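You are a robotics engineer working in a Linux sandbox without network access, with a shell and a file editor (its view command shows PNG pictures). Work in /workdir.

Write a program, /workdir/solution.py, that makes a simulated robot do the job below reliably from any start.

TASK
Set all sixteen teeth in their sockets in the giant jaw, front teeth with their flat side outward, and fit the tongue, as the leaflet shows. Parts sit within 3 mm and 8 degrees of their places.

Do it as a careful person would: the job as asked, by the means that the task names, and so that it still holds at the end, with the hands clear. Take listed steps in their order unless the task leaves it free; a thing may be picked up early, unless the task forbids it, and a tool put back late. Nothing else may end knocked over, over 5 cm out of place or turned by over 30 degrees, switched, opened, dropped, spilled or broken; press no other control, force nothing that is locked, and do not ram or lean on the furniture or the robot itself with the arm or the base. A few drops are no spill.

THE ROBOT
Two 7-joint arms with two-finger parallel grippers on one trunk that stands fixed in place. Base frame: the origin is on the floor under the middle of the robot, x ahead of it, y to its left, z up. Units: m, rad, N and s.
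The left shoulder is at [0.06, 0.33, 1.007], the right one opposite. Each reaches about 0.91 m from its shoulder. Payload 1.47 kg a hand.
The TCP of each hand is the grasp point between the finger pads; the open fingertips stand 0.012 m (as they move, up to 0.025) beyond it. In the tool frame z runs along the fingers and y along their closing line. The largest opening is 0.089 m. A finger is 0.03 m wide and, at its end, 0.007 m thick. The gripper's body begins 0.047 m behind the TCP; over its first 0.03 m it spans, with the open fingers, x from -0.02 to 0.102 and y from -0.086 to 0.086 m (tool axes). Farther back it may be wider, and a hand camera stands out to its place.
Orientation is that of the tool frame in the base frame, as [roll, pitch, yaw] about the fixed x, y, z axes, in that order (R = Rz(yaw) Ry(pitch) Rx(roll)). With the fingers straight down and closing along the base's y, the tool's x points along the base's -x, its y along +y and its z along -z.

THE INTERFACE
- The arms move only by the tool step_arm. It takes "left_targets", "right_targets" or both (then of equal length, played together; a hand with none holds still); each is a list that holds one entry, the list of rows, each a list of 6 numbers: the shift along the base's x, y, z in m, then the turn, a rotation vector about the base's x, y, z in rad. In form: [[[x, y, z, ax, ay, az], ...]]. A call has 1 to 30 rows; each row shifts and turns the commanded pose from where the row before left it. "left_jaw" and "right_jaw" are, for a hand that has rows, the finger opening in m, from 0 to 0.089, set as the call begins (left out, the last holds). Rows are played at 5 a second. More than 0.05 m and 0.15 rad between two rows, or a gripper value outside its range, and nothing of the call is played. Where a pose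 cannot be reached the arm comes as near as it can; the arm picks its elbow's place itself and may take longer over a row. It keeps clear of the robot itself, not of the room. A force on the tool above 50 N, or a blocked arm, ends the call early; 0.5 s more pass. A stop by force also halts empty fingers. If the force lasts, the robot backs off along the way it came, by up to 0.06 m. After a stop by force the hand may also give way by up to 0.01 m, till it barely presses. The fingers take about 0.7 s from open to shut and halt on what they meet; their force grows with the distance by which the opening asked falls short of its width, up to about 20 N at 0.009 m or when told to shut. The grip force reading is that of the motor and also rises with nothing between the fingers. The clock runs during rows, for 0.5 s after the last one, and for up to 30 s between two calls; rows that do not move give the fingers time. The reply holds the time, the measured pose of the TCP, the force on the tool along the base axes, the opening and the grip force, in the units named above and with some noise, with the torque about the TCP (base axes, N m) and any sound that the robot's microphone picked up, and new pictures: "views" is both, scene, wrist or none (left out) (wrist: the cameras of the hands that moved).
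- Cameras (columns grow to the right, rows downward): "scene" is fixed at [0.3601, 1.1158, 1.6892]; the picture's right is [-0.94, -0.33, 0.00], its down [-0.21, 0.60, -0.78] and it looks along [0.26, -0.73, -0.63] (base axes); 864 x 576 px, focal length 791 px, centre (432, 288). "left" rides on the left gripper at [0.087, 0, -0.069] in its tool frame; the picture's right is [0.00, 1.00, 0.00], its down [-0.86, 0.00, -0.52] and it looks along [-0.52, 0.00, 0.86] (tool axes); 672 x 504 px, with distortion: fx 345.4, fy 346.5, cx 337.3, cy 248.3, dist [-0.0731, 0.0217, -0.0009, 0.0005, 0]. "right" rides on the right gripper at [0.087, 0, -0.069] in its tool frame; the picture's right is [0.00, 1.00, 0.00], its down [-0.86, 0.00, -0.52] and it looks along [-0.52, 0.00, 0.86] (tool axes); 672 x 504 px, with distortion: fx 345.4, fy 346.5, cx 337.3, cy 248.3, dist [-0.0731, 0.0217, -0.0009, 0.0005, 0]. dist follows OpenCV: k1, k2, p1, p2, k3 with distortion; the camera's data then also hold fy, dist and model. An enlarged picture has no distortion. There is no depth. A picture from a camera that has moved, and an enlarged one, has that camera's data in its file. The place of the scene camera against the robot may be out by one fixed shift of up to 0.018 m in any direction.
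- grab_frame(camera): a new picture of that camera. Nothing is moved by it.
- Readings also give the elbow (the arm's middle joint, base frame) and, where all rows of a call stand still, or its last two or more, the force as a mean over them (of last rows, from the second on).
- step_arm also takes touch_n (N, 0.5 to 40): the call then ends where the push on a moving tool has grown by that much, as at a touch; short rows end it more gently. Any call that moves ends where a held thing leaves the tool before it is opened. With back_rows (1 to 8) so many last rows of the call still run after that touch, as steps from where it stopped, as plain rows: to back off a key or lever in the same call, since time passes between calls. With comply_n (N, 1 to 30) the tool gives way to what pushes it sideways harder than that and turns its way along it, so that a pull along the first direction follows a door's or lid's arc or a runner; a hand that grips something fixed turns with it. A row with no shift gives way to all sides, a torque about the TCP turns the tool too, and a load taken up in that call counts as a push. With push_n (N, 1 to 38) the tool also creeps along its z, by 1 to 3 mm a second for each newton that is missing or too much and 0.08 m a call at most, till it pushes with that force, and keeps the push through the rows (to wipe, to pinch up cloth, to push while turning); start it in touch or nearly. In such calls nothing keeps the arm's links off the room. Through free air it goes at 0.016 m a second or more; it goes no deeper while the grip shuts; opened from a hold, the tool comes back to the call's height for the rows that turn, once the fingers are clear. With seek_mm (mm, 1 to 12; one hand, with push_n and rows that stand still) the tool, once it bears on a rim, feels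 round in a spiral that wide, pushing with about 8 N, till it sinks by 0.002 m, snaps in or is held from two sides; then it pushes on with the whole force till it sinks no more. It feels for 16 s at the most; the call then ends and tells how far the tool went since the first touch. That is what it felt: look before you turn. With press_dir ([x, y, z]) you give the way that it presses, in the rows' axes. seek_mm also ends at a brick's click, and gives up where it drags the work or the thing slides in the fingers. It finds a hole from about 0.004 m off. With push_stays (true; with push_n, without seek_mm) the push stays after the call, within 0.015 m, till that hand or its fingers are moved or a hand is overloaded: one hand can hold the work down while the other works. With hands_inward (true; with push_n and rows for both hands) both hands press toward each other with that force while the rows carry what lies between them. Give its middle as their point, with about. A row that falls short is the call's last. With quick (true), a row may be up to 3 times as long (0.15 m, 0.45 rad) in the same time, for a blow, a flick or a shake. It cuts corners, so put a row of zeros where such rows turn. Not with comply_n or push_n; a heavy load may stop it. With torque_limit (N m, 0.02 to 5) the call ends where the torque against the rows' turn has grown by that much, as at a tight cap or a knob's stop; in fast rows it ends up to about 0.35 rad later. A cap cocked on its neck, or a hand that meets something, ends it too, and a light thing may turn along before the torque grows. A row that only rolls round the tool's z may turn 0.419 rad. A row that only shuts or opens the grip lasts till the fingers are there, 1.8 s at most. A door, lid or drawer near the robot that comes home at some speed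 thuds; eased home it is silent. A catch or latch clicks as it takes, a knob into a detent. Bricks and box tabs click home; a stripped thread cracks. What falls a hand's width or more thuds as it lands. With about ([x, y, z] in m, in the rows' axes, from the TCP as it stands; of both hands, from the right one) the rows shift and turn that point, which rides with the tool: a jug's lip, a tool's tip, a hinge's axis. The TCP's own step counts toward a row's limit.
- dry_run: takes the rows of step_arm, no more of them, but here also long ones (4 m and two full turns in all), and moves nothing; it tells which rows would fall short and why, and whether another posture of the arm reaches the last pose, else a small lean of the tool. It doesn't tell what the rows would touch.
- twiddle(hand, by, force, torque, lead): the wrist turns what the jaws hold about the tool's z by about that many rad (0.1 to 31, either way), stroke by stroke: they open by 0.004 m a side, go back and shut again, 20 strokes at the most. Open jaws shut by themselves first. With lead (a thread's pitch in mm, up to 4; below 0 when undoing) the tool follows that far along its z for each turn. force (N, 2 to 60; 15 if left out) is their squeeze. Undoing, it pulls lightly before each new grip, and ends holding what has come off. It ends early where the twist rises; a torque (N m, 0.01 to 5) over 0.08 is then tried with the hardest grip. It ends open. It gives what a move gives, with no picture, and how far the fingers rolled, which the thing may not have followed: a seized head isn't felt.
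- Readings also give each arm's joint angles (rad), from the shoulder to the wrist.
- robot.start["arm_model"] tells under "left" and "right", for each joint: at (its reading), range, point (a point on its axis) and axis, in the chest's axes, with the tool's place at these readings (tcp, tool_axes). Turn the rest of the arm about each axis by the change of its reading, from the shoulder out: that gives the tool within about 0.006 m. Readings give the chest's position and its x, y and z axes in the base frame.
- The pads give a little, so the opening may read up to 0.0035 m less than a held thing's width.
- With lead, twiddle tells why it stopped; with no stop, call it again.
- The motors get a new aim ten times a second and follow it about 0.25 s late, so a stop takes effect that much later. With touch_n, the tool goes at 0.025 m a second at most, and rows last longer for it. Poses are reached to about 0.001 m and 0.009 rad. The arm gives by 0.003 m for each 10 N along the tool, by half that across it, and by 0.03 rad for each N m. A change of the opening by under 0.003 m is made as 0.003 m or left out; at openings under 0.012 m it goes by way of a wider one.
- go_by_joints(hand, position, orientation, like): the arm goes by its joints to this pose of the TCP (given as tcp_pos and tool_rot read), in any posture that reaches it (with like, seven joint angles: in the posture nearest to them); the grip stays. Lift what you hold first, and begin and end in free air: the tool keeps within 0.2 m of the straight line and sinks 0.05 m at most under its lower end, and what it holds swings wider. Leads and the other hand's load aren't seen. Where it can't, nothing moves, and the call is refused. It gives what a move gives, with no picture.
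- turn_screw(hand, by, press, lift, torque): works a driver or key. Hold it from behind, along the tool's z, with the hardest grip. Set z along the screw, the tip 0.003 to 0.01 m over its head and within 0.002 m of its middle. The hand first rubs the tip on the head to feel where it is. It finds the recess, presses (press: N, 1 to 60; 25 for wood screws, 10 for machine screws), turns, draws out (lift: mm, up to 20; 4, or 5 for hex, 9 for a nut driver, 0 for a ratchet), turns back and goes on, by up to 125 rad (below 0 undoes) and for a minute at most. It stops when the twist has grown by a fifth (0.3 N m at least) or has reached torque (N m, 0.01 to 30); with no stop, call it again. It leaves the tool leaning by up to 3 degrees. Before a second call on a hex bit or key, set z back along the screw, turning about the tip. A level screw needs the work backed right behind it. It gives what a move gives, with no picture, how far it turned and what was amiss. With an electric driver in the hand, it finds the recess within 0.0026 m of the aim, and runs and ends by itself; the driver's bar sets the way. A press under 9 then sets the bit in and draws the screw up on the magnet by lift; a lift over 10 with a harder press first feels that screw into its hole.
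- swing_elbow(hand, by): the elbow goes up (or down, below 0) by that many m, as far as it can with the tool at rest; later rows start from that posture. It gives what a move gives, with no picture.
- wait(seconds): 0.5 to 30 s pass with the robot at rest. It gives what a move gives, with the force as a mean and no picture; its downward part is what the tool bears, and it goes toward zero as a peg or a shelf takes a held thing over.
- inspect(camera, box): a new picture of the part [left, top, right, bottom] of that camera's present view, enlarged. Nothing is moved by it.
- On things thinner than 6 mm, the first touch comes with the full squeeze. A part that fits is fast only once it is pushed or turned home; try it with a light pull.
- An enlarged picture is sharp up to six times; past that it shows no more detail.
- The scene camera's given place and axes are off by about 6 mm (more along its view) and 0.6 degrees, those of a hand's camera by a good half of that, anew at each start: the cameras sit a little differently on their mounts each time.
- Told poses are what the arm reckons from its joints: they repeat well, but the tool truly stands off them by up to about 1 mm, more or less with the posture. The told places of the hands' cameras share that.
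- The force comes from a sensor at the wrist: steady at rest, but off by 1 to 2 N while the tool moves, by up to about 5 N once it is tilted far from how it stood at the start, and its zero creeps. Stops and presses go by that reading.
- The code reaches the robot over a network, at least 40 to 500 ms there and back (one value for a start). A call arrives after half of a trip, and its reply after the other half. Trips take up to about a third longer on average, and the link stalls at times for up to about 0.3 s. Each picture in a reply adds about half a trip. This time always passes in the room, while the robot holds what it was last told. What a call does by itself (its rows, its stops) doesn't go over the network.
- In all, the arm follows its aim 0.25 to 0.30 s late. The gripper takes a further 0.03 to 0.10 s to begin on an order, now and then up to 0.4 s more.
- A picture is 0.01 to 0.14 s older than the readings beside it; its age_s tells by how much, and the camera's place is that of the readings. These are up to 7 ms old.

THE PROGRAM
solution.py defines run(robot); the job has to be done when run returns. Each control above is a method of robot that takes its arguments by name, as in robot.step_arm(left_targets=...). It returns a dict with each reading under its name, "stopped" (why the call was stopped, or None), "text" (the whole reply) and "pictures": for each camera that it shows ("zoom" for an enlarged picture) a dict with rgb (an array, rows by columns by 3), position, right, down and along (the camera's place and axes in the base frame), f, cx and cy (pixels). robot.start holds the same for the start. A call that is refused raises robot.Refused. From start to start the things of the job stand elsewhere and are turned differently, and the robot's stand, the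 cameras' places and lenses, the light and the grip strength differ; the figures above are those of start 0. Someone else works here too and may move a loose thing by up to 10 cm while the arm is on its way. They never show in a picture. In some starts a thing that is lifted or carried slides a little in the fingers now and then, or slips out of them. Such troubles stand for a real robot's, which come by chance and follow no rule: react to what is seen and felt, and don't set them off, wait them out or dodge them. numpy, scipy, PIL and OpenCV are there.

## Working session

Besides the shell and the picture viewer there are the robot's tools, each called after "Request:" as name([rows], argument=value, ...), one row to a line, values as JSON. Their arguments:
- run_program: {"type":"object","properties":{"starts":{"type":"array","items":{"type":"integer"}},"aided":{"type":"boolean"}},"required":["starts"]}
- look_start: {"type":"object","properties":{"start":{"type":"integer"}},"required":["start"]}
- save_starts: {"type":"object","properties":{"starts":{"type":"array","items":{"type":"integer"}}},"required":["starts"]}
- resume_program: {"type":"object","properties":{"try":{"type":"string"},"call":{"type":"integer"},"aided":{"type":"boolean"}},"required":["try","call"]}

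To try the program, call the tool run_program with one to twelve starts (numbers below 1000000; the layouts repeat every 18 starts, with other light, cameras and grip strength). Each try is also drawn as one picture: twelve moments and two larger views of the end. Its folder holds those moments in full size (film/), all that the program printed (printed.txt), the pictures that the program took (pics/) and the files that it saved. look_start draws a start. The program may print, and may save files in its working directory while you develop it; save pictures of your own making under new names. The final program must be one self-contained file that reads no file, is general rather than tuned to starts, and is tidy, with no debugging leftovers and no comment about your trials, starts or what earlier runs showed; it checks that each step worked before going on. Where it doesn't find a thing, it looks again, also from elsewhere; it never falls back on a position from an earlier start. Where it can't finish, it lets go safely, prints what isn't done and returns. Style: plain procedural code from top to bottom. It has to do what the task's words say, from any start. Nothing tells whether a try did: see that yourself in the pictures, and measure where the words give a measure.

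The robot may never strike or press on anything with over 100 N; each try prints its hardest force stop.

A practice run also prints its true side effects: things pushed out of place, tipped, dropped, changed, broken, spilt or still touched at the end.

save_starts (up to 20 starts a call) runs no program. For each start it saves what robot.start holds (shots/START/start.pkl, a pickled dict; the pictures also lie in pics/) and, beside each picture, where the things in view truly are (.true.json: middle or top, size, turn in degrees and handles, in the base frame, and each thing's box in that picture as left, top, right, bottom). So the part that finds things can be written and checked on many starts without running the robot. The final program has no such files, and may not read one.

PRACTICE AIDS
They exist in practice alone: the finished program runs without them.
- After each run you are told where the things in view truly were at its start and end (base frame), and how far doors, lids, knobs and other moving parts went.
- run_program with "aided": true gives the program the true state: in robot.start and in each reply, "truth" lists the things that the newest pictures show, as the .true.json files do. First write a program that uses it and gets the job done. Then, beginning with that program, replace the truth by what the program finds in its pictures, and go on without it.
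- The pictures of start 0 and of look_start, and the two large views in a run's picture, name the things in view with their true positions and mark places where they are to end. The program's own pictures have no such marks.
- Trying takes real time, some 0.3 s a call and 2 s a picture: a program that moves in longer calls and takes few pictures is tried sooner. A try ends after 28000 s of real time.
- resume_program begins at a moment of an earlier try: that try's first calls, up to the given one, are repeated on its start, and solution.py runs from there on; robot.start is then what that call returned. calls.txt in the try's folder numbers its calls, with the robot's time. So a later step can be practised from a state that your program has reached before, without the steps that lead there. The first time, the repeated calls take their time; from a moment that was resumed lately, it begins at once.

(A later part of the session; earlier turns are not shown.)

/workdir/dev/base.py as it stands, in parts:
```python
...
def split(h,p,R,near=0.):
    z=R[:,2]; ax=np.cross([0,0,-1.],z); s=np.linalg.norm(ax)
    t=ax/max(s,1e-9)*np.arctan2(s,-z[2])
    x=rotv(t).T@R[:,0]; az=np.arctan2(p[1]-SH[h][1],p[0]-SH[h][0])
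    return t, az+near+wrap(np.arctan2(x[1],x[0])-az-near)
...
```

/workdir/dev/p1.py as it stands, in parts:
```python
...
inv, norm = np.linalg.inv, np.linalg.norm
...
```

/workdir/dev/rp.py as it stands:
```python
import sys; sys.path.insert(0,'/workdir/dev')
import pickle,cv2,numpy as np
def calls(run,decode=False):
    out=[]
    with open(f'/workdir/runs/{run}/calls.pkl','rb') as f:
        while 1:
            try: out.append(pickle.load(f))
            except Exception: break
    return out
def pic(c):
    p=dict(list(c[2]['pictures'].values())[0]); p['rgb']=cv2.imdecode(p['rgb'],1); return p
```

```bash
cd /workdir; cat > dev/sm.py <<'E'
import sys,re,glob,numpy as np
np.set_printoptions(suppress=True,linewidth=200,precision=2)
vec=lambda l:[np.array(v.replace(',',' ').split(),float) for v in re.findall(r'\[([-\d\., ]+)\]',l)]
ST={}
def st(k,v): ST.setdefault(k,[]).append(v)
for d in sorted(sum((glob.glob(f'/workdir/runs/{a}*') for a in sys.argv[1:]),[])):
    print('==',d.split('/')[-1]); n=0
    for l in open(d+'/log.txt'):
        l=l.rstrip(); w=l.split(); show=False
        if len(w)<3 or not w[0].isdigit(): continue
        t=w[2]; v=vec(l)
        if t in('look','pre'):
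            if 'None' in l: show=True
            else:
                sc,sh=map(float,re.search(r'sc (\S+)/(\S+)',l).groups()); mv,ma=map(float,re.search(r'moved (\S+) (\S+)',l).groups())
                st(t+'_'+('ton' if w[3]=='ton' else 'tooth'),sc if t=='look' else sh); show=sc<0.66 or mv>3 or (t=='pre' and sh<.7)
                m=re.search(r'true (\w+) .*tilt (\S+) yaw',l)
                if m and np.linalg.norm(v[-1])<15: show|=m[1]!=w[3] or np.linalg.norm(v[-1])>3.5 or abs(float(m[2])-float(re.search(r'tilt (\S+)',l)[1]))>4
        elif t=='grip':
            a=float(re.search(r'\] (\d\.\d\d)',l)[1]); st('grip',a); st('gripshift',np.linalg.norm(v[0])); m=re.search(r'tilt (\S+)',l)
            show=a<0.45 or np.linalg.norm(v[0])>1.5 or (m and np.linalg.norm(v[2])<15 and (np.linalg.norm(v[2])>3 or 4<float(m[1])<70))
        elif t=='seat': a=float(w[-2]); st('seat',a); st('seatshift',np.linalg.norm(v[0])); show=a<0.55 or np.linalg.norm(v[0])>2.5
        elif t=='sits': a=float(w[-2]); st('sits'+('T' if w[3]=='16' else ''),a); st('sitsshift',np.linalg.norm(v[0])); show=a<0.5 or np.linalg.norm(v[0])>1.8
        elif t=='lowered,': st('short',float(w[4])); show=float(w[4])>3
        elif t=='gripped': st('dw',float(w[3])-float(w[5])); show=abs(float(w[3])-float(w[5]))>1.2
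        elif t=='plan': show=False
        elif t=='PLAN': show=' jaw ' not in l or float(w[-1])>4 or max(map(int,re.search(r'lean (\d+)>(\d+)',l).groups()))>45
        elif t=='stopped': show='changed by as much' not in l
        elif t=='SHORT': show=float(w[4])>3 or float(w[6])>2
        elif t=='SURVEY': l=re.sub(r'trays.*\)\]','',l); show=True
        elif t=='calibrated': st('cal',float(w[3])); show=float(w[3])<.45
        elif t=='check': st('check',float(w[4])); show=float(w[4])<.5
        else: show=True
        if show:
            n+=1
            if n<=int(__import__('os').environ.get('N',22)): print(re.sub(r' +',' ',l)[:170])
print(' | '.join(f'{k} {np.min(v):.2f}/{np.median(v):.2f}/{np.max(v):.2f}' for k,v in ST.items()))
E
python dev/sm.py 013; cd dev; python t7.py 013_start5 013_start2 013_start6 013_start8 | awk '/t[4-9]|t[1-9][0-9]|DROP/'
```

```text
== 013_start2
 60 77 SURVEY jaw [740.1 129.8 739.6] 0.1 p97 i96 i95 p90 m90 m88 c87 m87 c87 p86 i85 p84 m83 m83 i81 m81 t72
 136 202 PLAN incisor left pinch 1 across 4 deep 8 lean 15>15 4 None lift 1.0
 430 664 PLAN molar right pinch 0 across 0 deep 8 lean 7>8 5 None lift 1.0
 517 798 END cpu 23
== 013_start5
 60 63 calibrated 0.39
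 60 63 SURVEY jaw [717. 121. 740.7] 3.0 i107 i100 m98 p96 c95 m94 p91 m91 p86 p86 m81 m79 m75 i74 i73 c69 t67
 408 560 PLAN molar right pinch 0 across 0 deep 12 lean 0>0 5 None lift 1.0
 495 682 END cpu 22
== 013_start6
 60 71 SURVEY jaw [739.8 29.9 740.1] 0.0 p102 i101 m100 m99 p98 i97 p96 m95 i95 p93 m93 i92 c91 c90 m89 m89 t79
 145 204 grip [ 0.1 -1.5 0.2] [-0.6 0. 0.3] 0.73 | true inc d [ 0.7 -0.5 0.5] tilt 1 yaw 143
 259 384 grip [-0.1 -1.6 -0.1] [-0.2 -0.1 0. ] 0.67 | true pre d [ 0.3 -0.2 0.5] tilt 2 yaw -70
 441 665 grip [-0.3 -0.2 -0.2] [ 0.1 -0.1 -0.2] 0.44 | true mol d [-14.5 70.8 -55.8] tilt 0 yaw 104
 446 673 sits 16 [ 1.2 1. -1.3] [-0.9 1.4 0.3] 0.88 32
 475 713 END cpu 22
== 013_start8
 60 65 SURVEY jaw [739.9 130.3 740.4] -0.2 c87 p87 p86 p84 m83 m82 p82 m79 i79 m79 i78 m78 i73 m73 i70 t68 c66
 141 182 sits 1 [0.5 0. 1.9] [-0.1 0.5 1.4] 0.98 30
 401 560 grip [0.4 1.1 0.3] [0. 0.1 0. ] 0.49 | true mol d [ 0.6 0.7 -0. ] tilt 5 yaw 91
 460 647 look ton [749.9 381.7 35.1] tilt 0 yaw -92 sc 0.61/0.58 moved 1.4 0 | true mol d [ 36.1 -174.7 17.1] tilt 0 yaw 98
 467 654 look ton [750.3 381.7 35. ] tilt 0 yaw -92 sc 0.60/0.57 moved 1.1 0 | true mol d [ 35.7 -174.7 17.2] tilt 0 yaw 98
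 510 716 END cpu 22
cal 0.39/0.50/0.69 | look_tooth 0.67/0.92/1.14 | pre_tooth 0.88/0.98/0.99 | dw -1.00/-0.20/0.60 | seat 0.56/0.82/0.93 | seatshift 0.00/0.81/2.09 | grip 0.44/0.69/0.81 | gripshift 0.17/0.75/1.61 | short -1.40/0.00/1.90 | sits 0.50/0.80/0.99 | sitsshift 0.10/0.73/2.03 | look_ton 0.60/0.73/0.87 | pre_ton 0.93/0.94/0.95 | sitsT 0.56/0.76/0.92 | check 0.72/0.79/0.81
397 mol l tilt0 down[-4. -0.  9.]: 6s [1. 1. 0.] t5
```

View /workdir/runs/013_start2/film.png

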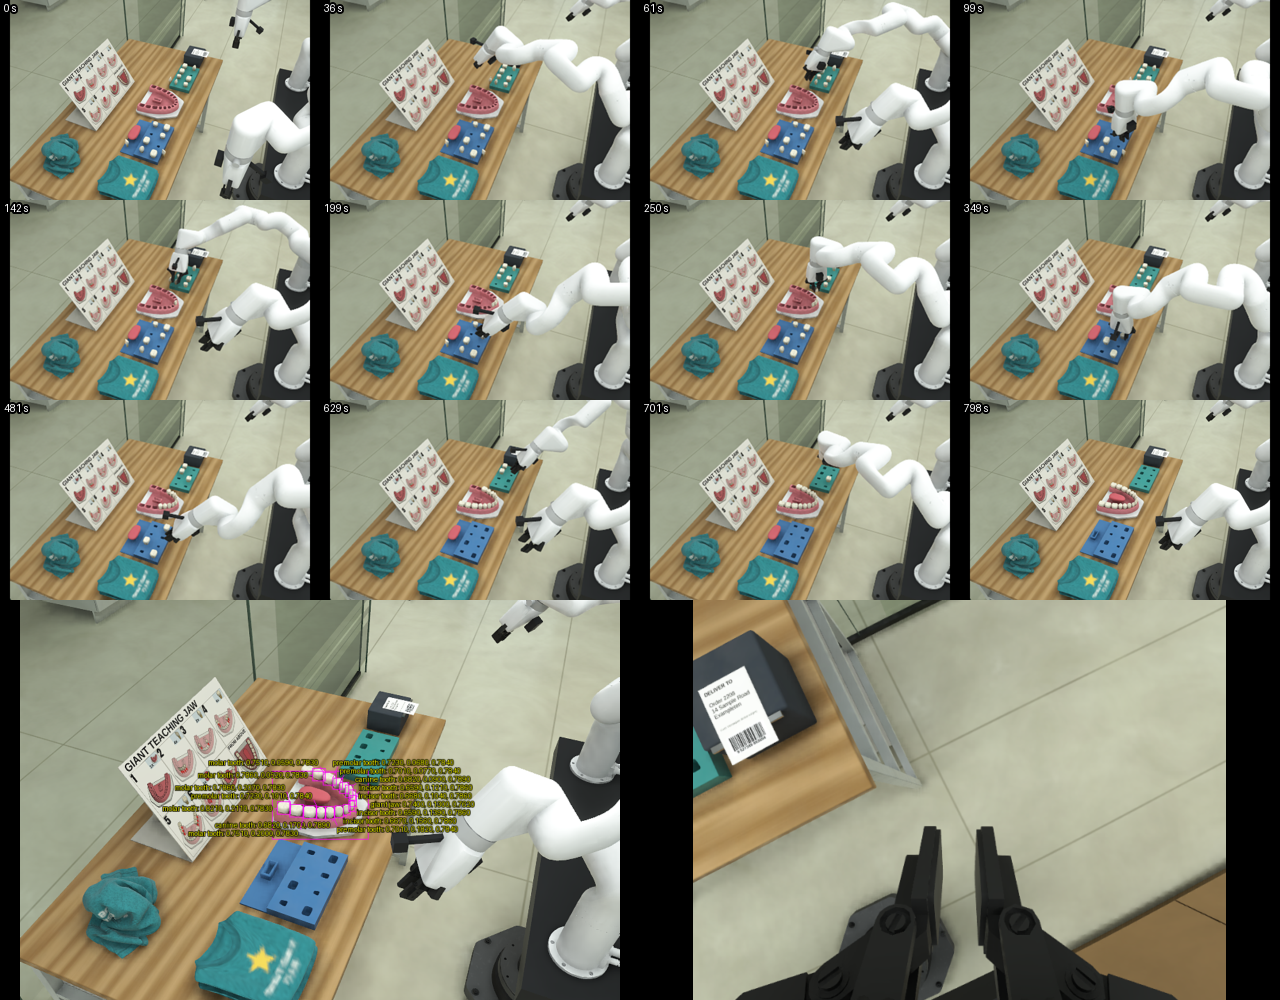

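```bash
cd /workdir; ls; ls dev runs; wc -l dev/*.py; cat dev/p1.py
```

```text
dev
pics
runs
shots
solution.py
start0
v
dev:
P.pkl
W.pkl
__pycache__
ba1.py
ba2.pkl
ba2.py
ba3.py
ba4.py
base.py
build.py
cal10.pkl
cal10.py
cal12.pkl
cal16.pkl
cal9.pkl
core.py
crowns.pkl
dbg.py
geo.py
meas1.py
meas2.py
meas3.py
mont.py
p1.py
p1_old.py
p2.py
rp.py
shape1.py
sheet.py
sm.py
sol.py
t1.py
t2.py
t3.py
t4.py
t5.py
t6.py
t7.py
truth.pkl

runs:
002_start12
003_start12
004_start12
005_start12
006_start12
007_start12
007_start16
007_start9
008_start12
009_start12
010_start0
010_start1
010_start10
010_start13
010_start14
010_start15
010_start17
010_start3
010_start4
010_start5
010_start7
010_start9
011_start12
012_start5
012_start7
013_start2
013_start5
013_start6
013_start8
    40 dev/ba1.py
    37 dev/ba2.py
    49 dev/ba3.py
    35 dev/ba4.py
   114 dev/base.py
     6 dev/build.py
    29 dev/cal10.py
    54 dev/core.py
    49 dev/dbg.py
    28 dev/geo.py
    56 dev/meas1.py
    38 dev/meas2.py
    20 dev/meas3.py
    12 dev/mont.py
   886 dev/p1.py
   877 dev/p1_old.py
   493 dev/p2.py
    11 dev/rp.py
    52 dev/shape1.py
    21 dev/sheet.py
    37 dev/sm.py
  1428 dev/sol.py
    34 dev/t1.py
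    26 dev/t2.py
    27 dev/t3.py
    24 dev/t4.py
    12 dev/t5.py
    38 dev/t6.py
    23 dev/t7.py
  4556 total
"""Sets the sixteen teeth and the tongue into the giant teaching jaw.

The hand cameras sweep the table and are calibrated on the jaw. Every part is located by fitting its
outline in several pictures. A planner picks a grip that is free and within reach both where the part
is and where it goes, by way of an empty tray hole or the table where one grip will not do.
Poses are 4 x 4 matrices; model sizes are in mm, all else in m and rad.
"""
from types import SimpleNamespace

import cv2
import numpy as np
from scipy import ndimage
from scipy.spatial.transform import Rotation

MM, DEG = 1e-3, np.pi / 180
TABLE = 0.74
inv, norm = np.linalg.inv, np.linalg.norm
cv2.setNumThreads(1)


# ---------------------------------------------------------------- geometry

def frame(turn=(0, 0, 0), at=(0, 0, 0)):
    """Pose(s) from rotation vector(s) and position(s)."""
    turn, at = np.asarray(turn, float), np.asarray(at, float)
    T = np.zeros(np.broadcast_shapes(turn.shape[:-1], at.shape[:-1]) + (4, 4))
    T[..., :3, :3] = Rotation.from_rotvec(turn.reshape(-1, 3)).as_matrix().reshape(turn.shape + (3,))
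    T[..., :3, 3], T[..., 3, 3] = at, 1
    return T


def carry(T, points):
    return np.asarray(points) @ np.swapaxes(T[..., :3, :3], -1, -2) + T[..., None, :3, 3]


def raised(T, height):
    return frame(at=[0, 0, height]) @ T


def turn_of(T):
    return Rotation.from_matrix(T[..., :3, :3]).as_rotvec()


def apart(A, B):
    """Distance and angle between poses."""
    cosine = ((A[..., :3, :3] * B[..., :3, :3]).sum((-1, -2)) - 1) / 2
    return norm(A[..., :3, 3] - B[..., :3, 3], axis=-1), np.arccos(np.clip(cosine, -1, 1))


def close(A, B, mm, degrees):
    distance, angle = apart(A, B)
    return (distance < mm * MM) & (angle < degrees * DEG)


def grid(*axes):
    return np.stack(np.meshgrid(*axes, indexing='ij'), -1).reshape(-1, len(axes))


def box(xs, ys, zs):
    return grid(xs, ys, zs) * MM


def ring(z, half, front, back, power, taper, count=24):
    """A level superellipse that is wider toward +y by the taper."""
    angle = np.arange(count) * 2 * np.pi / count
    u, w = (np.sign(c) * abs(c) ** (2 / power) for c in (np.cos(angle), np.sin(angle)))
    return np.c_[half * u * (1 + taper * w), (front - back + (front + back) * w) / 2, np.full(count, z)] * MM


def loft(*rings):
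    return np.vstack([ring(*r) for r in rings])


# ---------------------------------------------------------------- colours

def whiteness(c):
    return (1.7 * c.min(-1) - 0.7 * c.max(-1)) / 120


def darkness(c):
    return -np.log(c.max(-1) + 10)


def redness(c):
    return 2 * np.log((c[..., 0] + 5) / (c[..., 1] + 5))


def coolness(c):
    return np.log((c[..., 1] + c[..., 2] + 20) / (2 * c[..., 0] + 20))


def likeness(c):
    """For rows of colours that start inside a thing: falls as the colour changes."""
    c = np.log(c + 10)
    return -1.5 * norm(c - c[..., :3, :].mean(-2, keepdims=True), axis=-1)


OTHER, WOOD, PALE, RED, BLUE, TEAL, UNSEEN = range(7)


def colour_classes(rgb):
    r, g, b = np.moveaxis(rgb, -1, 0)
    top, low = np.maximum(np.maximum(r, g), b), np.minimum(np.minimum(r, g), b)
    return np.select([(low > 0.74 * top) & (top > 80),
                      (r > 1.3 * g) & (b > 0.88 * g) & (r > 45),
                      (r > 1.14 * g) & (r < 1.42 * g) & (g > 1.3 * b) & (g < 1.75 * b) & (r > 45),
                      (b > 1.5 * r) & (b > 1.25 * g) & (b > 40),
                      (g > 1.5 * r) & (b < 1.25 * g) & (g > 35)],
                     [PALE, RED, WOOD, BLUE, TEAL], OTHER).astype(np.uint8)


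def white_balance(views):
    """Gains that give the table its standard colour."""
    r, g, b = np.vstack([v['rgb'][::4, ::4].reshape(-1, 3) for v in views]).T + 1.0
    wood = (r > g) & (r < 1.6 * g) & (g > 1.2 * b) & (r > 50)
    if wood.sum() < 500:
        return np.ones(3, np.float32)
    return np.float32([1.235 / np.median((r / g)[wood]), 1, np.median((g / b)[wood]) / 1.47])


# ---------------------------------------------------------------- the kit
# A part's origin is the tip of its root; z runs up to the crown and y points out of the mouth.
# A pinch is (axis, middle, width, cost) of a place where the fingers can hold it.

X, Y, Z = np.eye(3)
KINDS = {
    'incisor': dict(
        crown=loft((25.9, 5.5, 7.2, 7.2, 3, .19), (27, 5.9, 7.4, 7.4, 3, .2), (29.6, 6.7, 8.3, 8.3, 3, .24),
                   (33.3, 7.6, 8.7, 8.4, 3, .23), (38.9, 8.2, 8.2, 7.7, 3, .25), (42, 8.9, 7.2, 3.3, 3, .07),
                   (47, 9.05, 5.7, 1.2, 3, .06), (50.6, 8.85, 5.1, .6, 3, .05), (53.8, 7.9, 4.5, -2.4, 3, .05)),
        root=loft((0, 1.8, 3, 3, 4, .25), (1.5, 2.6, 4.1, 4.1, 4, .25), (26, 5.05, 6.5, 6.5, 4, .25)),
        rim=ring(0, 5.3, 6.64, 6.64, 5, .26), ends=1,
        pinches=[(Y, (0, .1, 33), 17.1, 0), (Y, (0, .2, 36), 16.8, .2), (X, (0, 2.3, 45), 18.1, .8)]),
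    'canine': dict(
        crown=loft((26.2, 7.1, 9.5, 9.5, 2.5, .2), (27, 7.5, 9.85, 9.5, 2.5, .2), (30, 8.4, 10.7, 10.7, 2.5, .18),
                   (34, 9.7, 11.3, 11.2, 2.5, .17), (39.8, 10.7, 11.3, 10.7, 2.5, .15), (44, 10.8, 10.4, 9.1, 2.5, .12),
                   (48, 10.3, 9.3, 6.7, 2.5, .1), (53.8, 6.8, 7.6, 2.3, 2.5, .1), (58.8, 1.9, 5.9, -2.8, 2.5, .1)),
        root=loft((0, 2.6, 4.3, 4.3, 4, .23), (1.5, 3.6, 5.6, 5.6, 4, .23), (26, 6.8, 8.9, 8.9, 4, .23)),
        rim=ring(0, 6.96, 9, 9, 5, .23), ends=1,
        pinches=[(Y, (0, .1, 36), 22.4, 0), (Y, (0, .3, 39), 22, .2), (X, (0, 2.5, 42), 21.8, .8)]),
    'premolar': dict(
        crown=loft((25.8, 7.1, 10.6, 10.6, 2.5, 0), (27.4, 9.2, 11.1, 11.1, 2.5, 0), (31.8, 10.6, 12.7, 12.7, 2.5, 0),
                   (34, 10.85, 12.8, 12.8, 2.5, 0), (39.5, 11.1, 12.75, 12.75, 2.5, 0), (43.6, 10.6, 12, 12, 2.6, 0),
                   (44.9, 8.9, 11.7, 11.7, 2.8, 0), (47.1, 4.9, 10.4, 10.4, 3.2, 0), (49.6, .1, 8.9, 8.9, 3.7, 0)),
        root=loft((0, 2.7, 4.9, 4.9, 4, 0), (1.5, 3.7, 6.2, 6.2, 4, 0), (26, 6.8, 9.9, 9.9, 4, 0)),
        rim=ring(0, 7.2, 10.16, 10.16, 4.7, 0), ends=2,
        pinches=[(Y, (0, 0, 36), 25.6, 0), (Y, (0, 0, 39), 25.5, .2), (X, (0, 0, 39), 22.2, .8)]),
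    'molar': dict(
        crown=loft((25.9, 13.7, 11, 11, 3.15, 0), (27.3, 14.7, 12.7, 12.7, 3.15, 0), (31.5, 16.2, 14.7, 14.7, 3.15, 0),
                   (34.1, 16.7, 14.8, 14.8, 3.15, 0), (39, 16.9, 14.7, 14.7, 3.15, 0), (42.4, 16.3, 13.8, 13.8, 3.2, 0),
                   (44.6, 14.6, 12.4, 12.4, 4.3, 0), (47.4, 10.7, 9.8, 9.8, 9.5, 0)),
        root=loft((0, 8.7, 5.4, 5.4, 4, 0), (1.5, 9.8, 6.7, 6.7, 4, 0), (26, 13.5, 10.6, 10.6, 4, 0)),
        rim=ring(0, 13.7, 10.75, 10.75, 4.8, 0), ends=2,
        pinches=[(Y, (0, 0, 35), 29.6, 0), (Y, (0, 0, 38), 29.5, .2), (X, (0, 0, 37), 33.8, .8)]),
    'tongue': dict(
        crown=loft(*[(z, a, f, f, 2.8, -.1) for z, a, f in ((18.5, 12.6, 25), (20, 17.3, 35), (24, 22.5, 43.2),
                     (28, 23.7, 46.1), (32, 23.4, 45.2), (36, 21.8, 41.4), (38.5, 18, 32.8), (40, 5, 12))]),
        root=loft((0, 6.5, 17, 17, 12, 0), (19, 8.2, 19.5, 19.5, 12, 0)),
        rim=ring(0, 7.74, 18.23, 18.23, 12, 0), ends=1,
        pinches=[((1, 0, slope), (0, -5, 29), 47.6, 4 * abs(slope)) for slope in (0, .15, -.15, .27, -.27)]),
}
for name, kind in KINDS.items():
    kind['feature'] = redness if name == 'tongue' else whiteness
    kind['middle'] = (kind['crown'].min(0) + kind['crown'].max(0)) / 2
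TEETH = list(KINDS)[:4]
for name in TEETH:
    length = KINDS[name]['crown'][:, 2].max() / MM
    KINDS[name]['pinches'] += [(Z + 0.16 * low, (Z + 0.16 * low) * length / 2 - 1.5 * low, length + 0.5, 4)
                               for low in (X, -X, Y, -Y)]

# The jaw's frame lies on the table under its middle, with x toward its back.
ARCH = [('incisor', -80.5, 9.1, 14.2), ('incisor', -72.5, 25.5, 36.5), ('canine', -57.8, 40.1, 52.1),
        ('premolar', -38.3, 52.4, 62.3), ('premolar', -16.7, 62, 69.4), ('molar', 11.6, 70.7, 76.1),
        ('molar', 46.6, 77.2, 82.1), ('molar', 81.3, 80.2, 88.2)]
SOCKETS = [dict(kind=name, depth=0.025, T=frame([0, 0, (90 - side * out) * DEG], [u * MM, side * v * MM, 0.019]))
           for name, u, v, out in ARCH for side in (1, -1)]
SOCKETS.append(dict(kind='tongue', depth=0.0163, T=frame([0, 0, 90 * DEG], [0.0259, 0, 0.018])))
JAW_BASE = np.vstack([ring(z, *[15.6] * 3, 2, 0) + [u * MM, side * v * MM, 0] for z in (0, 14.2)
                      for u, v in ((-95.1, 49), (-14.2, 97.1), (95.3, 94.5)) for side in (1, -1)])
TRAY_BLOCK = box((-59.2, 59.2), (-109.7, 109.7), (0, 24.7))
TRAY_BODIES = {TEAL: [TRAY_BLOCK], BLUE: [TRAY_BLOCK, box((-59.2, 131.3), (-109.7, 109.7), (0, 4.7))]}
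TONGUE_HOLDER = box((90, 118), (-24.5, 24.5), (0, 22))
HOLES = [dict(kind=TEETH[number], depth=0.0197, T=frame([0, 0, 90 * DEG], at * MM), on=colour)
         for colour, numbers in ((TEAL, (1, 0, 3, 2, 3, 3, 2, 0)), (BLUE, (3, 2, 0, 3, 2, 0, 3, 1)))
         for number, at in zip(numbers, grid((-30, 30), (-82.5, -27.5, 27.5, 82.5), (5,)))]


def rim_of(socket):
    return carry(raised(socket['T'], socket['depth']), KINDS[socket['kind']]['rim'])


def jaw_solids():
    """Convex pieces that enclose the jaw: base, floor, tongue mount and the gum from socket to socket."""
    posts = []
    for s in SOCKETS[14::-2] + SOCKETS[1:16:2]:
        a, f = KINDS[s['kind']]['rim'].max(0)[:2] / MM
        posts.append(carry(s['T'], loft((25.3, a + 6, f + 3.5, f + 3.5, 5, 0), (15, a + 6, f + 7, f + 7, 5, 0),
                                        (5, a + 6, f + 10, f + 10, 5, 0))))
    floor = np.vstack(posts) * [1, 1, 0] + [0, 0, 0.018]
    return [JAW_BASE, floor, box((1, 51), (-14.5, 14.5), (0, 37))] + [np.vstack(p) for p in zip(posts, posts[1:])]


JAW_SOLIDS = jaw_solids()

# ---------------------------------------------------------------- the robot's build

SHOULDER = {'left': np.array([0.06, 0.33, 1.007]), 'right': np.array([0.06, -0.33, 1.007])}
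HANDS = list(SHOULDER)
FINGERS_DOWN = frame([np.pi, 0, 0])


def fingertip(width):
    """How far the fingertips stand beyond the TCP at this opening."""
    return np.sqrt(0.055 ** 2 - (width / 2 - 0.009) ** 2) - 0.03004


def finger_shapes(width):
    tip, gap = fingertip(width) / MM, width / 2 / MM
    shapes = [box((-15.5, 15.5), (gap - .3, gap + 8), (tip + 1.5, tip - 38)),
              box((-9, 9), (gap, gap + 13.5), (tip - 7, tip - 45)),
              np.r_[box((-15, 15), (gap, gap + 22), (tip - 38,)), box((-15, 15), (0, gap + 50), (tip - 72,))]]
    return [s * [1, side, 1] for s in shapes for side in (1, -1)]


# ---------------------------------------------------------------- pictures

def make_view(picture, hand, tool, width, mount, gain):
    """An undistorted picture with its camera's pose and a mask of what the fingers hide."""
    u, _, vt = np.linalg.svd(np.c_[picture['right'], picture['down'], picture['along']])
    told = frame(at=picture['position'])
    told[:3, :3] = u @ vt
    rgb, f, centre = picture['rgb'], picture['f'], np.array([picture['cx'], picture['cy']]) - 0.5
    if 'dist' in picture:
        raw, even = (np.array([[f, 0, centre[0]], [0, fy, centre[1]], [0, 0, 1]]) for fy in (picture['fy'], f))
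        rgb = cv2.undistort(rgb, raw, np.array(picture['dist']), None, even)
    view = dict(rgb=cv2.GaussianBlur(rgb, (0, 0), 0.6), f=f, centre=centre, hand=hand, tool=tool, width=width,
                told=told, gain=gain)
    return mounted(view, mount)


def mounted(view, mount):
    view['T'] = view['told'] @ mount
    view['hidden'] = np.zeros(view['rgb'].shape[:2], np.uint8)
    view['hidden'][int(view['centre'][1] + 0.67 * view['f']):] = 1
    for shape in finger_shapes(view['width']):
        paint(view['hidden'], project(view, carry(view['tool'], shape)))
    return view


def paint(image, points, value=1):
    hull = cv2.convexHull(np.clip(points, -1e4, 1e4).astype(np.float32))
    cv2.fillConvexPoly(image, np.round(hull * 16).astype(np.int32), value, shift=4)


def project(view, points):
    q = (points - view['T'][:3, 3]) @ view['T'][:3, :3]
    return q[..., :2] / np.maximum(q[..., 2:], 0.01) * view['f'] + view['centre']


def sample(image, uv, outside=0, mode=cv2.INTER_NEAREST):
    uv = uv.astype(np.float32)
    return cv2.remap(image, uv[..., 0], uv[..., 1], mode, borderValue=outside)


def classes(view):
    if 'classes' not in view:
        view['classes'] = colour_classes(view['rgb'] * view['gain'])
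    return np.where(view['hidden'], np.uint8(UNSEEN), view['classes'])


def edges(view, body, feature, reach, count=32):
    """Looks for the outline of a convex body within reach of where it is expected.

    One row per visible outline point: the point, the normal of the plane through the camera and the edge found,
    the point's distance from that plane, and 1 if there was an edge at all.
    """
    uv, eye, axes = project(view, body), view['T'][:3, 3], view['T'][:3, :3]
    if (uv.max(0) < 0).any() or (uv.min(0) > view['hidden'].shape[::-1]).any():
        return np.zeros((0, 8))
    a = cv2.convexHull(uv.astype(np.float32), returnPoints=False)[:, 0]
    b = np.r_[a[1:], a[0]]
    side = uv[b] - uv[a]
    length = np.hypot(*side.T) + 1e-9
    run = np.cumsum(length)
    along = (np.arange(count) + 0.5) / count * run[-1]
    k = np.searchsorted(run, along)
    points = body[b[k]] + (body[a[k]] - body[b[k]]) * ((run[k] - along) / length[k])[:, None]
    pixel, out = project(view, points), side[k, ::-1] * [1, -1] / length[k, None]
    span = max(reach * view['f'] / max((points[0] - eye) @ axes[:, 2], 0.03), 1.5)
    offset = np.arange(-12, 13) * (span + 1) / 12
    lag = max(1, int(round(11 / (span + 1))))
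    probes = pixel[:, None] + out[:, None] * offset[:, None]
    seen = sample(view['hidden'], probes, 1).max(1) == 0
    profile = feature(sample(view['rgb'], probes, 0, cv2.INTER_LINEAR) * view['gain'])
< truncated lines 404-716 >
..., tilt_of(part['T']) / DEG
    sunk = TABLE - points[:, 2].min()
    afloat = (points[:, 2] - TABLE - on_map(surface, points)).min()
    odd = min(3 * tilt, abs(tilt - 80) + 3, 180 - tilt + (6 if part['kind'] == 'molar' else 15))
    return 0.02 * np.clip(max(sunk, afloat) / MM - 2.5, 0, 10) + 0.006 * min(odd, 18)


def identify(views, middle, names, surface, also=()):
    """The part of one of these kinds that shows best near the point, or None."""
    colour, radius = (RED, 0.06) if names == ['tongue'] else (PALE, 0.028)
    found = np.vstack([np.zeros((0, 8))] + [blob_edges(v, middle, colour, KINDS[names[0]]['feature'], radius)
                                            for v in views])
    starts = sum((guesses(name, found, middle, 5) for name in names), []) if found[:, 7].sum() >= 15 else []
    starts = [g[1:] for g in sorted(starts, key=lambda g: g[0])[:7]] + [(p['kind'], p['T']) for p in also]
    fits = sorted((refine(views, name, T) for name, T in starts), key=lambda p: -p['score'])
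    for part in fits[:3]:
        if tilt_of(part['T']) < 20 * DEG:
            fits.append(refine(views, part['kind'], tilted(part, 0), (.1, .1, 20, 10, 10, 10)))
        elif abs(tilt_of(part['T']) - 85 * DEG) < 45 * DEG and colour == PALE:
            fits.append(refine(views, part['kind'], tilted(part, 80 * DEG), (4, 4, 20, 10, 10, 10), with_root=True))
    for part in fits:
        part['score'] -= awkwardness(part, surface)
    return max(fits, key=lambda p: p['score'], default=None)


def facing(views, point, count=8):
    """The views that show this point, the nearest first."""
    shown = [v for v in views if not sample(v['hidden'], project(v, point[None, None]), 1).any()]
    return sorted(shown, key=lambda v: norm(v['T'][:3, 3] - point))[:count]


def without(views, parts):
    """The same views with these parts masked out."""
    masked = [dict(v, hidden=v['hidden'].copy()) for v in views]
    for v in masked:
        for part in parts:
            paint(v['hidden'], project(v, bodies_of(part)[0]))
    return masked


def overlap(a, b):
    return norm(middle_of(a) - middle_of(b)) < (0.04 if a['kind'] == b['kind'] == 'tongue' else 0.012)


def find_parts(views, surface, table, seated):
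    """All parts but the seated ones, the surest first."""
    parts = []
    for names, colour, size in ((TEETH, PALE, 0.06), (['tongue'], RED, 0.125)):
        for middle in blob_middles(views, colour, surface, table, size)[:36]:
            if all(norm(middle - middle_of(p)) > (0.04 if p['kind'] == 'tongue' and colour == RED else 0.014)
                   for p in parts + seated):
                part = identify(facing(views, middle), middle, names, surface)
                if part and part['score'] > 0.45 and not any(overlap(part, p) for p in parts + seated):
                    parts.append(part)
    return sorted(parts, key=lambda p: -p['score'])


# ---------------------------------------------------------------- planning a grip

MARGINS = (1, 2, 3, 5)                    # mm of room round the fingers
MARGIN_COSTS = (np.inf, 1.5, 0.7, 0.3)    # what it costs not to have that much
SLACK = 0.004                             # each finger opens this far from the part
CRUISE = TABLE + 0.15                     # height of the TCP on its way
PALM = np.vstack([box((-22, 0, 27), (-52, -26, 0, 26, 52), (-48, -74)), box((-32, 34), (-52, 0, 52), (-100, -125)),
                  box((-55,), (-16, 0, 16), (-83, -101, -119)), box((75, 111), (-13, 13), (-82,)),
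                  box((99,), (-13, 13), (-66,))] + [ring(z, 48, 48, 48, 2, 0, 8) for z in (-150, -190, -230, -280)])
WRIST = np.vstack([ring(-20, 55, 55, 55, 2, 0, 8), ring(-50, 30, 30, 30, 2, 0, 8)])


def grip_table(kind):
    """Every way to pinch a kind of part: tool poses in the part's frame, widths and costs."""
    poses, widths, costs = [], [], []
    lean, side, across, deep = grid(np.arange(48) * 7.5 * DEG, (0, np.pi), (-11, -8, -4, 0, 4, 8, 11), (3.5, 5.5, 8, 12)).T
    for axis, middle, width, cost in kind['pinches']:
        closing = frame(Rotation.align_vectors([axis], [Y])[0].as_rotvec(), np.array(middle) * MM)
        poses.append(closing @ FINGERS_DOWN @ frame(np.outer(lean, Y)) @ frame(np.outer(side, Z))
                     @ frame(at=np.c_[-across * MM, 0 * deep, deep * MM - fingertip(width * MM)]))
        from_edge = np.minimum(deep, 15 - abs(across))
        widths.append(np.full(len(lean), width * MM))
        costs.append(cost + 0.1 * np.maximum(8 - from_edge, 0) ** 2 + 0.02 * abs(across))
    return dict(T=np.concatenate(poses), width=np.concatenate(widths), cost=np.concatenate(costs))


GRIPS = {name: grip_table(kind) for name, kind in KINDS.items()}


def finger_points(width):
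    """Points on all that the fingers sweep between holding this width and letting go."""
    tip, shut = fingertip(width) / MM, width / 2 / MM
    wide = shut + SLACK / MM
    half = np.vstack([box((-15, -11, -7, 0, 7, 11, 15), (shut,), tip - np.array([0, 4, 8, 14, 22, 32])),
                      box((-15, -7, 0, 7, 15), (wide + 1.5, wide + 7), tip - np.array([0, 8, 18])),
                      box((-8, 0, 8), (wide + 12,), tip - np.array([8, 18, 30]))]
                     + [box((-15, 0, 15), (wide + out,), (tip - back,)) for out, back in ((22, 40), (32, 56), (50, 72))])
    return np.vstack([half, half * [1, -1, 1]])


def densely(body):
    """A lofted body with more rings, 1.5 mm apart."""
    rings = body.reshape(-1, 24, 3)
    at = np.interp(np.arange(rings[0, 0, 2], rings[-1, 0, 2] + 1.5 * MM, 1.5 * MM), rings[:, 0, 2], np.arange(len(rings)))
    low = np.minimum(at.astype(int), len(rings) - 2)
    return (rings[low] + (rings[low + 1] - rings[low]) * (at - low)[:, None, None]).reshape(-1, 3)


def ceilings(job, moving):
    """Height maps with 1 mm cells, in 0.1 mm: how high a point must be to keep each margin from all but one part.

    The last map is for the rest of the hand, and takes the clutter to be as tall as it may be.
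    """
    clutter = cv2.resize((job.clutter * 1e4).astype(np.int16), None, fx=4, fy=4, interpolation=cv2.INTER_NEAREST)
    clutter[:max(0, 4 * job.table.any(1).argmax() - 20)] = -1000
    solids = fixed_solids(job.jaw, job.trays) + [carry(p['T'], densely(KINDS[p['kind']][piece]))
                                                 for p in job.parts if p is not moving for piece in ('crown', 'root')]
    slices = [(z[z <= level].max(), solid[z > level - 1.5]) for solid in solids for z in [(solid[:, 2] - TABLE) / MM]
              for level in np.unique(np.ceil(z / 1.5)) * 1.5]
    kit = np.full_like(clutter, -1000)
    for top, points in sorted(slices, key=lambda s: s[0]):
        paint(kit, (points[:, 1::-1] - [MAP_Y[0], MAP_X[0]]) / MM, int(top * 10))
    least = np.maximum(kit, np.where(clutter > LOW_CLUTTER * 1e4 + 10, clutter, np.minimum(clutter, 200)))
    return [cv2.dilate(height, cv2.getStructuringElement(cv2.MORPH_ELLIPSE, (2 * m - 1,) * 2)) + np.int16(8 * m - 8)
            for height, m in [(least, m) for m in MARGINS] + [(np.maximum(kit, clutter), 5)]]


def touching(ceiling_maps, points):
    """For each map, whether any point of each set of points lies under it."""
    rows, columns = ceiling_maps[0].shape
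    cell = (np.clip((points[..., 0] - MAP_X[0]) / MM + 0.5, 0, rows - 1).astype(np.int32) * columns
            + np.clip((points[..., 1] - MAP_Y[0]) / MM + 0.5, 0, columns - 1).astype(np.int32))
    return [((points[..., 2] - TABLE) * 1e4 < ceiling.take(cell)).any(-1) for ceiling in ceiling_maps]


def wrist_of(hand, T):
    """Where the last bending joint lies for this tool pose."""
    behind = T[..., :3, 3] - 0.247 * T[..., :3, 2]
    aside = np.cross(T[..., :3, 2], np.cross(SHOULDER[hand] - behind, T[..., :3, 2]))
    return behind + 0.076 * aside / norm(aside, axis=-1, keepdims=True)


def stretch(hand, T):
    """How far the arm has to reach for this tool pose; it is straight at 0.649."""
    return norm(wrist_of(hand, T) - SHOULDER[hand], axis=-1)


def bearing(hand, point):
    return np.arctan2(point[..., 1] - SHOULDER[hand][1], point[..., 0] - SHOULDER[hand][0])


def wrapped(angle):
    return (angle + np.pi) % (2 * np.pi) - np.pi


def swing_of(T):
    """The tool's turn about its own axis, as the azimuth that its x axis has once it is tipped upright."""
    return np.arctan2(T[..., 1, 0] + T[..., 0, 1], T[..., 0, 0] - T[..., 1, 1])


def above(T, height=CRUISE):
    T = T.copy()
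    T[..., 2, 3] = np.maximum(T[..., 2, 3], height)
    return T


def grip_costs(job, grips, T):
    """For each hand and grip, the cost of holding a part that stands at T; infinite where that cannot be."""
    tool, ceiling_maps = T @ grips['T'], job.ceilings
    lean, roll = np.pi - tilt_of(tool), np.arcsin(np.clip(abs(tool[:, 2, 1]), 0, 1))
    cost = np.full((2, len(tool)), np.inf, np.float32)
    some = np.flatnonzero((lean < 76 * DEG) & (roll < 50 * DEG))
    for row, hand in zip(cost, HANDS):
        reach = np.maximum(stretch(hand, tool[some]), stretch(hand, above(tool[some])))
        twist = abs(wrapped(swing_of(tool[some]) - bearing(hand, tool[some, :3, 3] - 0.2 * tool[some, :3, 2])))
        able = (reach < 0.636) & (twist < 155 * DEG)
        k = some[able]
        row[k] = ((lean[k] / (45 * DEG)) ** 3 + 0.3 * lean[k] + (roll[k] / (20 * DEG)) ** 2
                  + (twist[able] / (140 * DEG)) ** 4 + np.maximum(reach[able] - 0.6, 0) / 0.04
                  + np.select(touching(ceiling_maps[-2:], wrist_of(hand, tool[k])[:, None] + WRIST), (np.inf, 3), 0))
    for width in np.unique(grips['width']):
        k = np.flatnonzero(np.isfinite(cost).any(0) & (grips['width'] == width))
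        cost[:, k] += np.select(touching(ceiling_maps[-2:], carry(tool[k], PALM) - [0, 0, 0.002]), (np.inf, 3), 0)
        k = k[np.isfinite(cost[:, k]).any(0)]
        cost[:, k] += np.select(touching(ceiling_maps[:-1], carry(tool[k], finger_points(width))), MARGIN_COSTS, 0)
    for hand, failed in job.failures:
        cost[HANDS.index(hand), close(tool, failed, 12, 12)] += 4
    return cost


def anchor(job, stop):
    """Pose of the thing that a place belongs to."""
    return job.jaw if stop['on'] == 'jaw' else job.trays.get(stop['on'], np.eye(4))


def seat_of(job, stop):
    return anchor(job, stop) @ stop['T']


def is_free(job, T, moving):
    """Whether no other loose part stands in or lies over this seat."""
    mouth = carry(T, [[0, 0, 0.032]])[0]
    return all(p is moving or p['socket'] is not None or norm(np.vstack(bodies_of(p)) - mouth, axis=1).min() > 0.019
               for p in job.parts)


def seat_stops(job, part, seats, lifts, cost):
    """Places to let go of the part in these holes, at the bottom or a little above it."""
    return [dict(seat, T=seat['T'] @ frame([0, 0, end * np.pi]), lift=lift * MM, cost=cost + (lift / 6) ** 1.5)
            for seat in seats if seat['kind'] == part['kind'] and is_free(job, seat_of(job, seat), part)
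            for end in range(KINDS[part['kind']]['ends']) for lift in lifts]


def socket_stops(job, part):
    """The arch is filled from the middle outward, so that each tooth meets one neighbour only."""
    filled = {p['socket'] for p in job.parts}
    empty = [dict(s, on='jaw', socket=i) for i, s in enumerate(SOCKETS) if i not in filled and s['kind'] == part['kind']]
    next_up = [s for s in empty if not any(e['socket'] == s['socket'] - 2 for e in empty)]
    return [] if job.stale else seat_stops(job, part, next_up, (1, 4, 8, 11), 0)


def hole_stops(job, part):
    return seat_stops(job, part, [hole for hole in HOLES if hole['on'] in job.trays], (1, 5), 4)


def open_spots(job):
    """The points of the map, with a rating of how well a part could lie at each: free all round and within reach."""
    room = ndimage.distance_transform_edt(job.ceilings[0][::4, ::4] < 20) * CELL
    inland = ndimage.distance_transform_edt(job.table) * CELL
    points = grid(MAP_X, MAP_Y).reshape(room.shape + (2,))
    far = np.min([norm(points - shoulder[:2], axis=-1) for shoulder in SHOULDER.values()], 0)
    merit = np.minimum(room, 0.055) + np.minimum(inland, 0.06) - 0.4 * np.maximum(far - 0.68, 0)
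    return points, np.where((room < 0.02) | (inland < 0.036) | (far > 0.85), -1, merit)


def table_stops(job, part):
    """Ways to lay the part down at a few open spots of the table."""
    kind, stops = KINDS[part['kind']], []
    body = np.vstack([kind['crown'], kind['root']])
    rests = [frame([81 * DEG, 0, 0]) @ frame([0, 0, roll * np.pi / 2]) for roll in range(4)]
    points, merit = open_spots(job)
    for _ in range(4):
        spot = np.unravel_index(merit.argmax(), merit.shape)
        for rest in ([np.eye(4)] if part['kind'] == 'tongue' else rests) if merit[spot] > -1 else []:
            for turn in range(0, 360, 30):
                T = frame([0, 0, turn * DEG]) @ rest
                laid = carry(T, body)
                T = frame(at=[*(points[spot] - laid.mean(0)[:2]), TABLE - laid[:, 2].min()]) @ T
                shadow = carry(T, body * [1.3, 1.3, 1]) * [1, 1, 0] + [0, 0, TABLE + 0.004]
                if not touching(job.ceilings[-1:], shadow)[0]:
                    stops.append(dict(on='table', T=T, lift=0.001, cost=7 + 30 * (0.115 - merit[spot])))
        merit[norm(points - points[spot], axis=-1) < 0.2] = -1
    return stops


def plan(job, part, grips, start, worst_rest=np.inf):
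    """The best next move of a part, as hand, number of the grip and stop; None if there is none.

    Plans backward from the sockets, and adds tray holes and then the table as stops till there is a good way.
    `start` is what each hand and grip cost to begin with; a stop's `rest` is the cost of all moves after it.
    """
    every, stops, costs, wanted, best = GRIPS[part['kind']], [], [], [], (np.inf, None)
    for stage, (stops_at, good) in enumerate(((socket_stops, 7), (hole_stops, 16), (table_stops, 0))):
        for stop in stops_at(job, part):
            T = raised(seat_of(job, stop), stop['lift'])
            costs.append(grip_costs(job, every, T))
            wanted.append(costs[-1] if grips is every else grip_costs(job, grips, T))
            stops.append(dict(stop, rest=0 if stage == 0 else np.inf))
        for _ in range(stage):
            onward = np.full(costs[0].shape if costs else 0, np.inf)
            for stop, cost in zip(stops, costs):
                onward = np.minimum(onward, cost + stop['cost'] + stop['rest'])
            for stop, cost in zip(stops, costs):
                stop['rest'] = min(stop['rest'], (cost + onward + every['cost']).min())
        for stop, cost in zip(stops, wanted):
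            total = start + cost + stop['cost'] + min(stop['rest'], worst_rest)
            if total.min() < best[0]:
                hand, grip = np.unravel_index(total.argmin(), total.shape)
                best = total.min(), (HANDS[hand], grip, stop)
        if best[0] < good:
            break
    DBG('plan cost %.1f' % best[0])
    return best[1]
```

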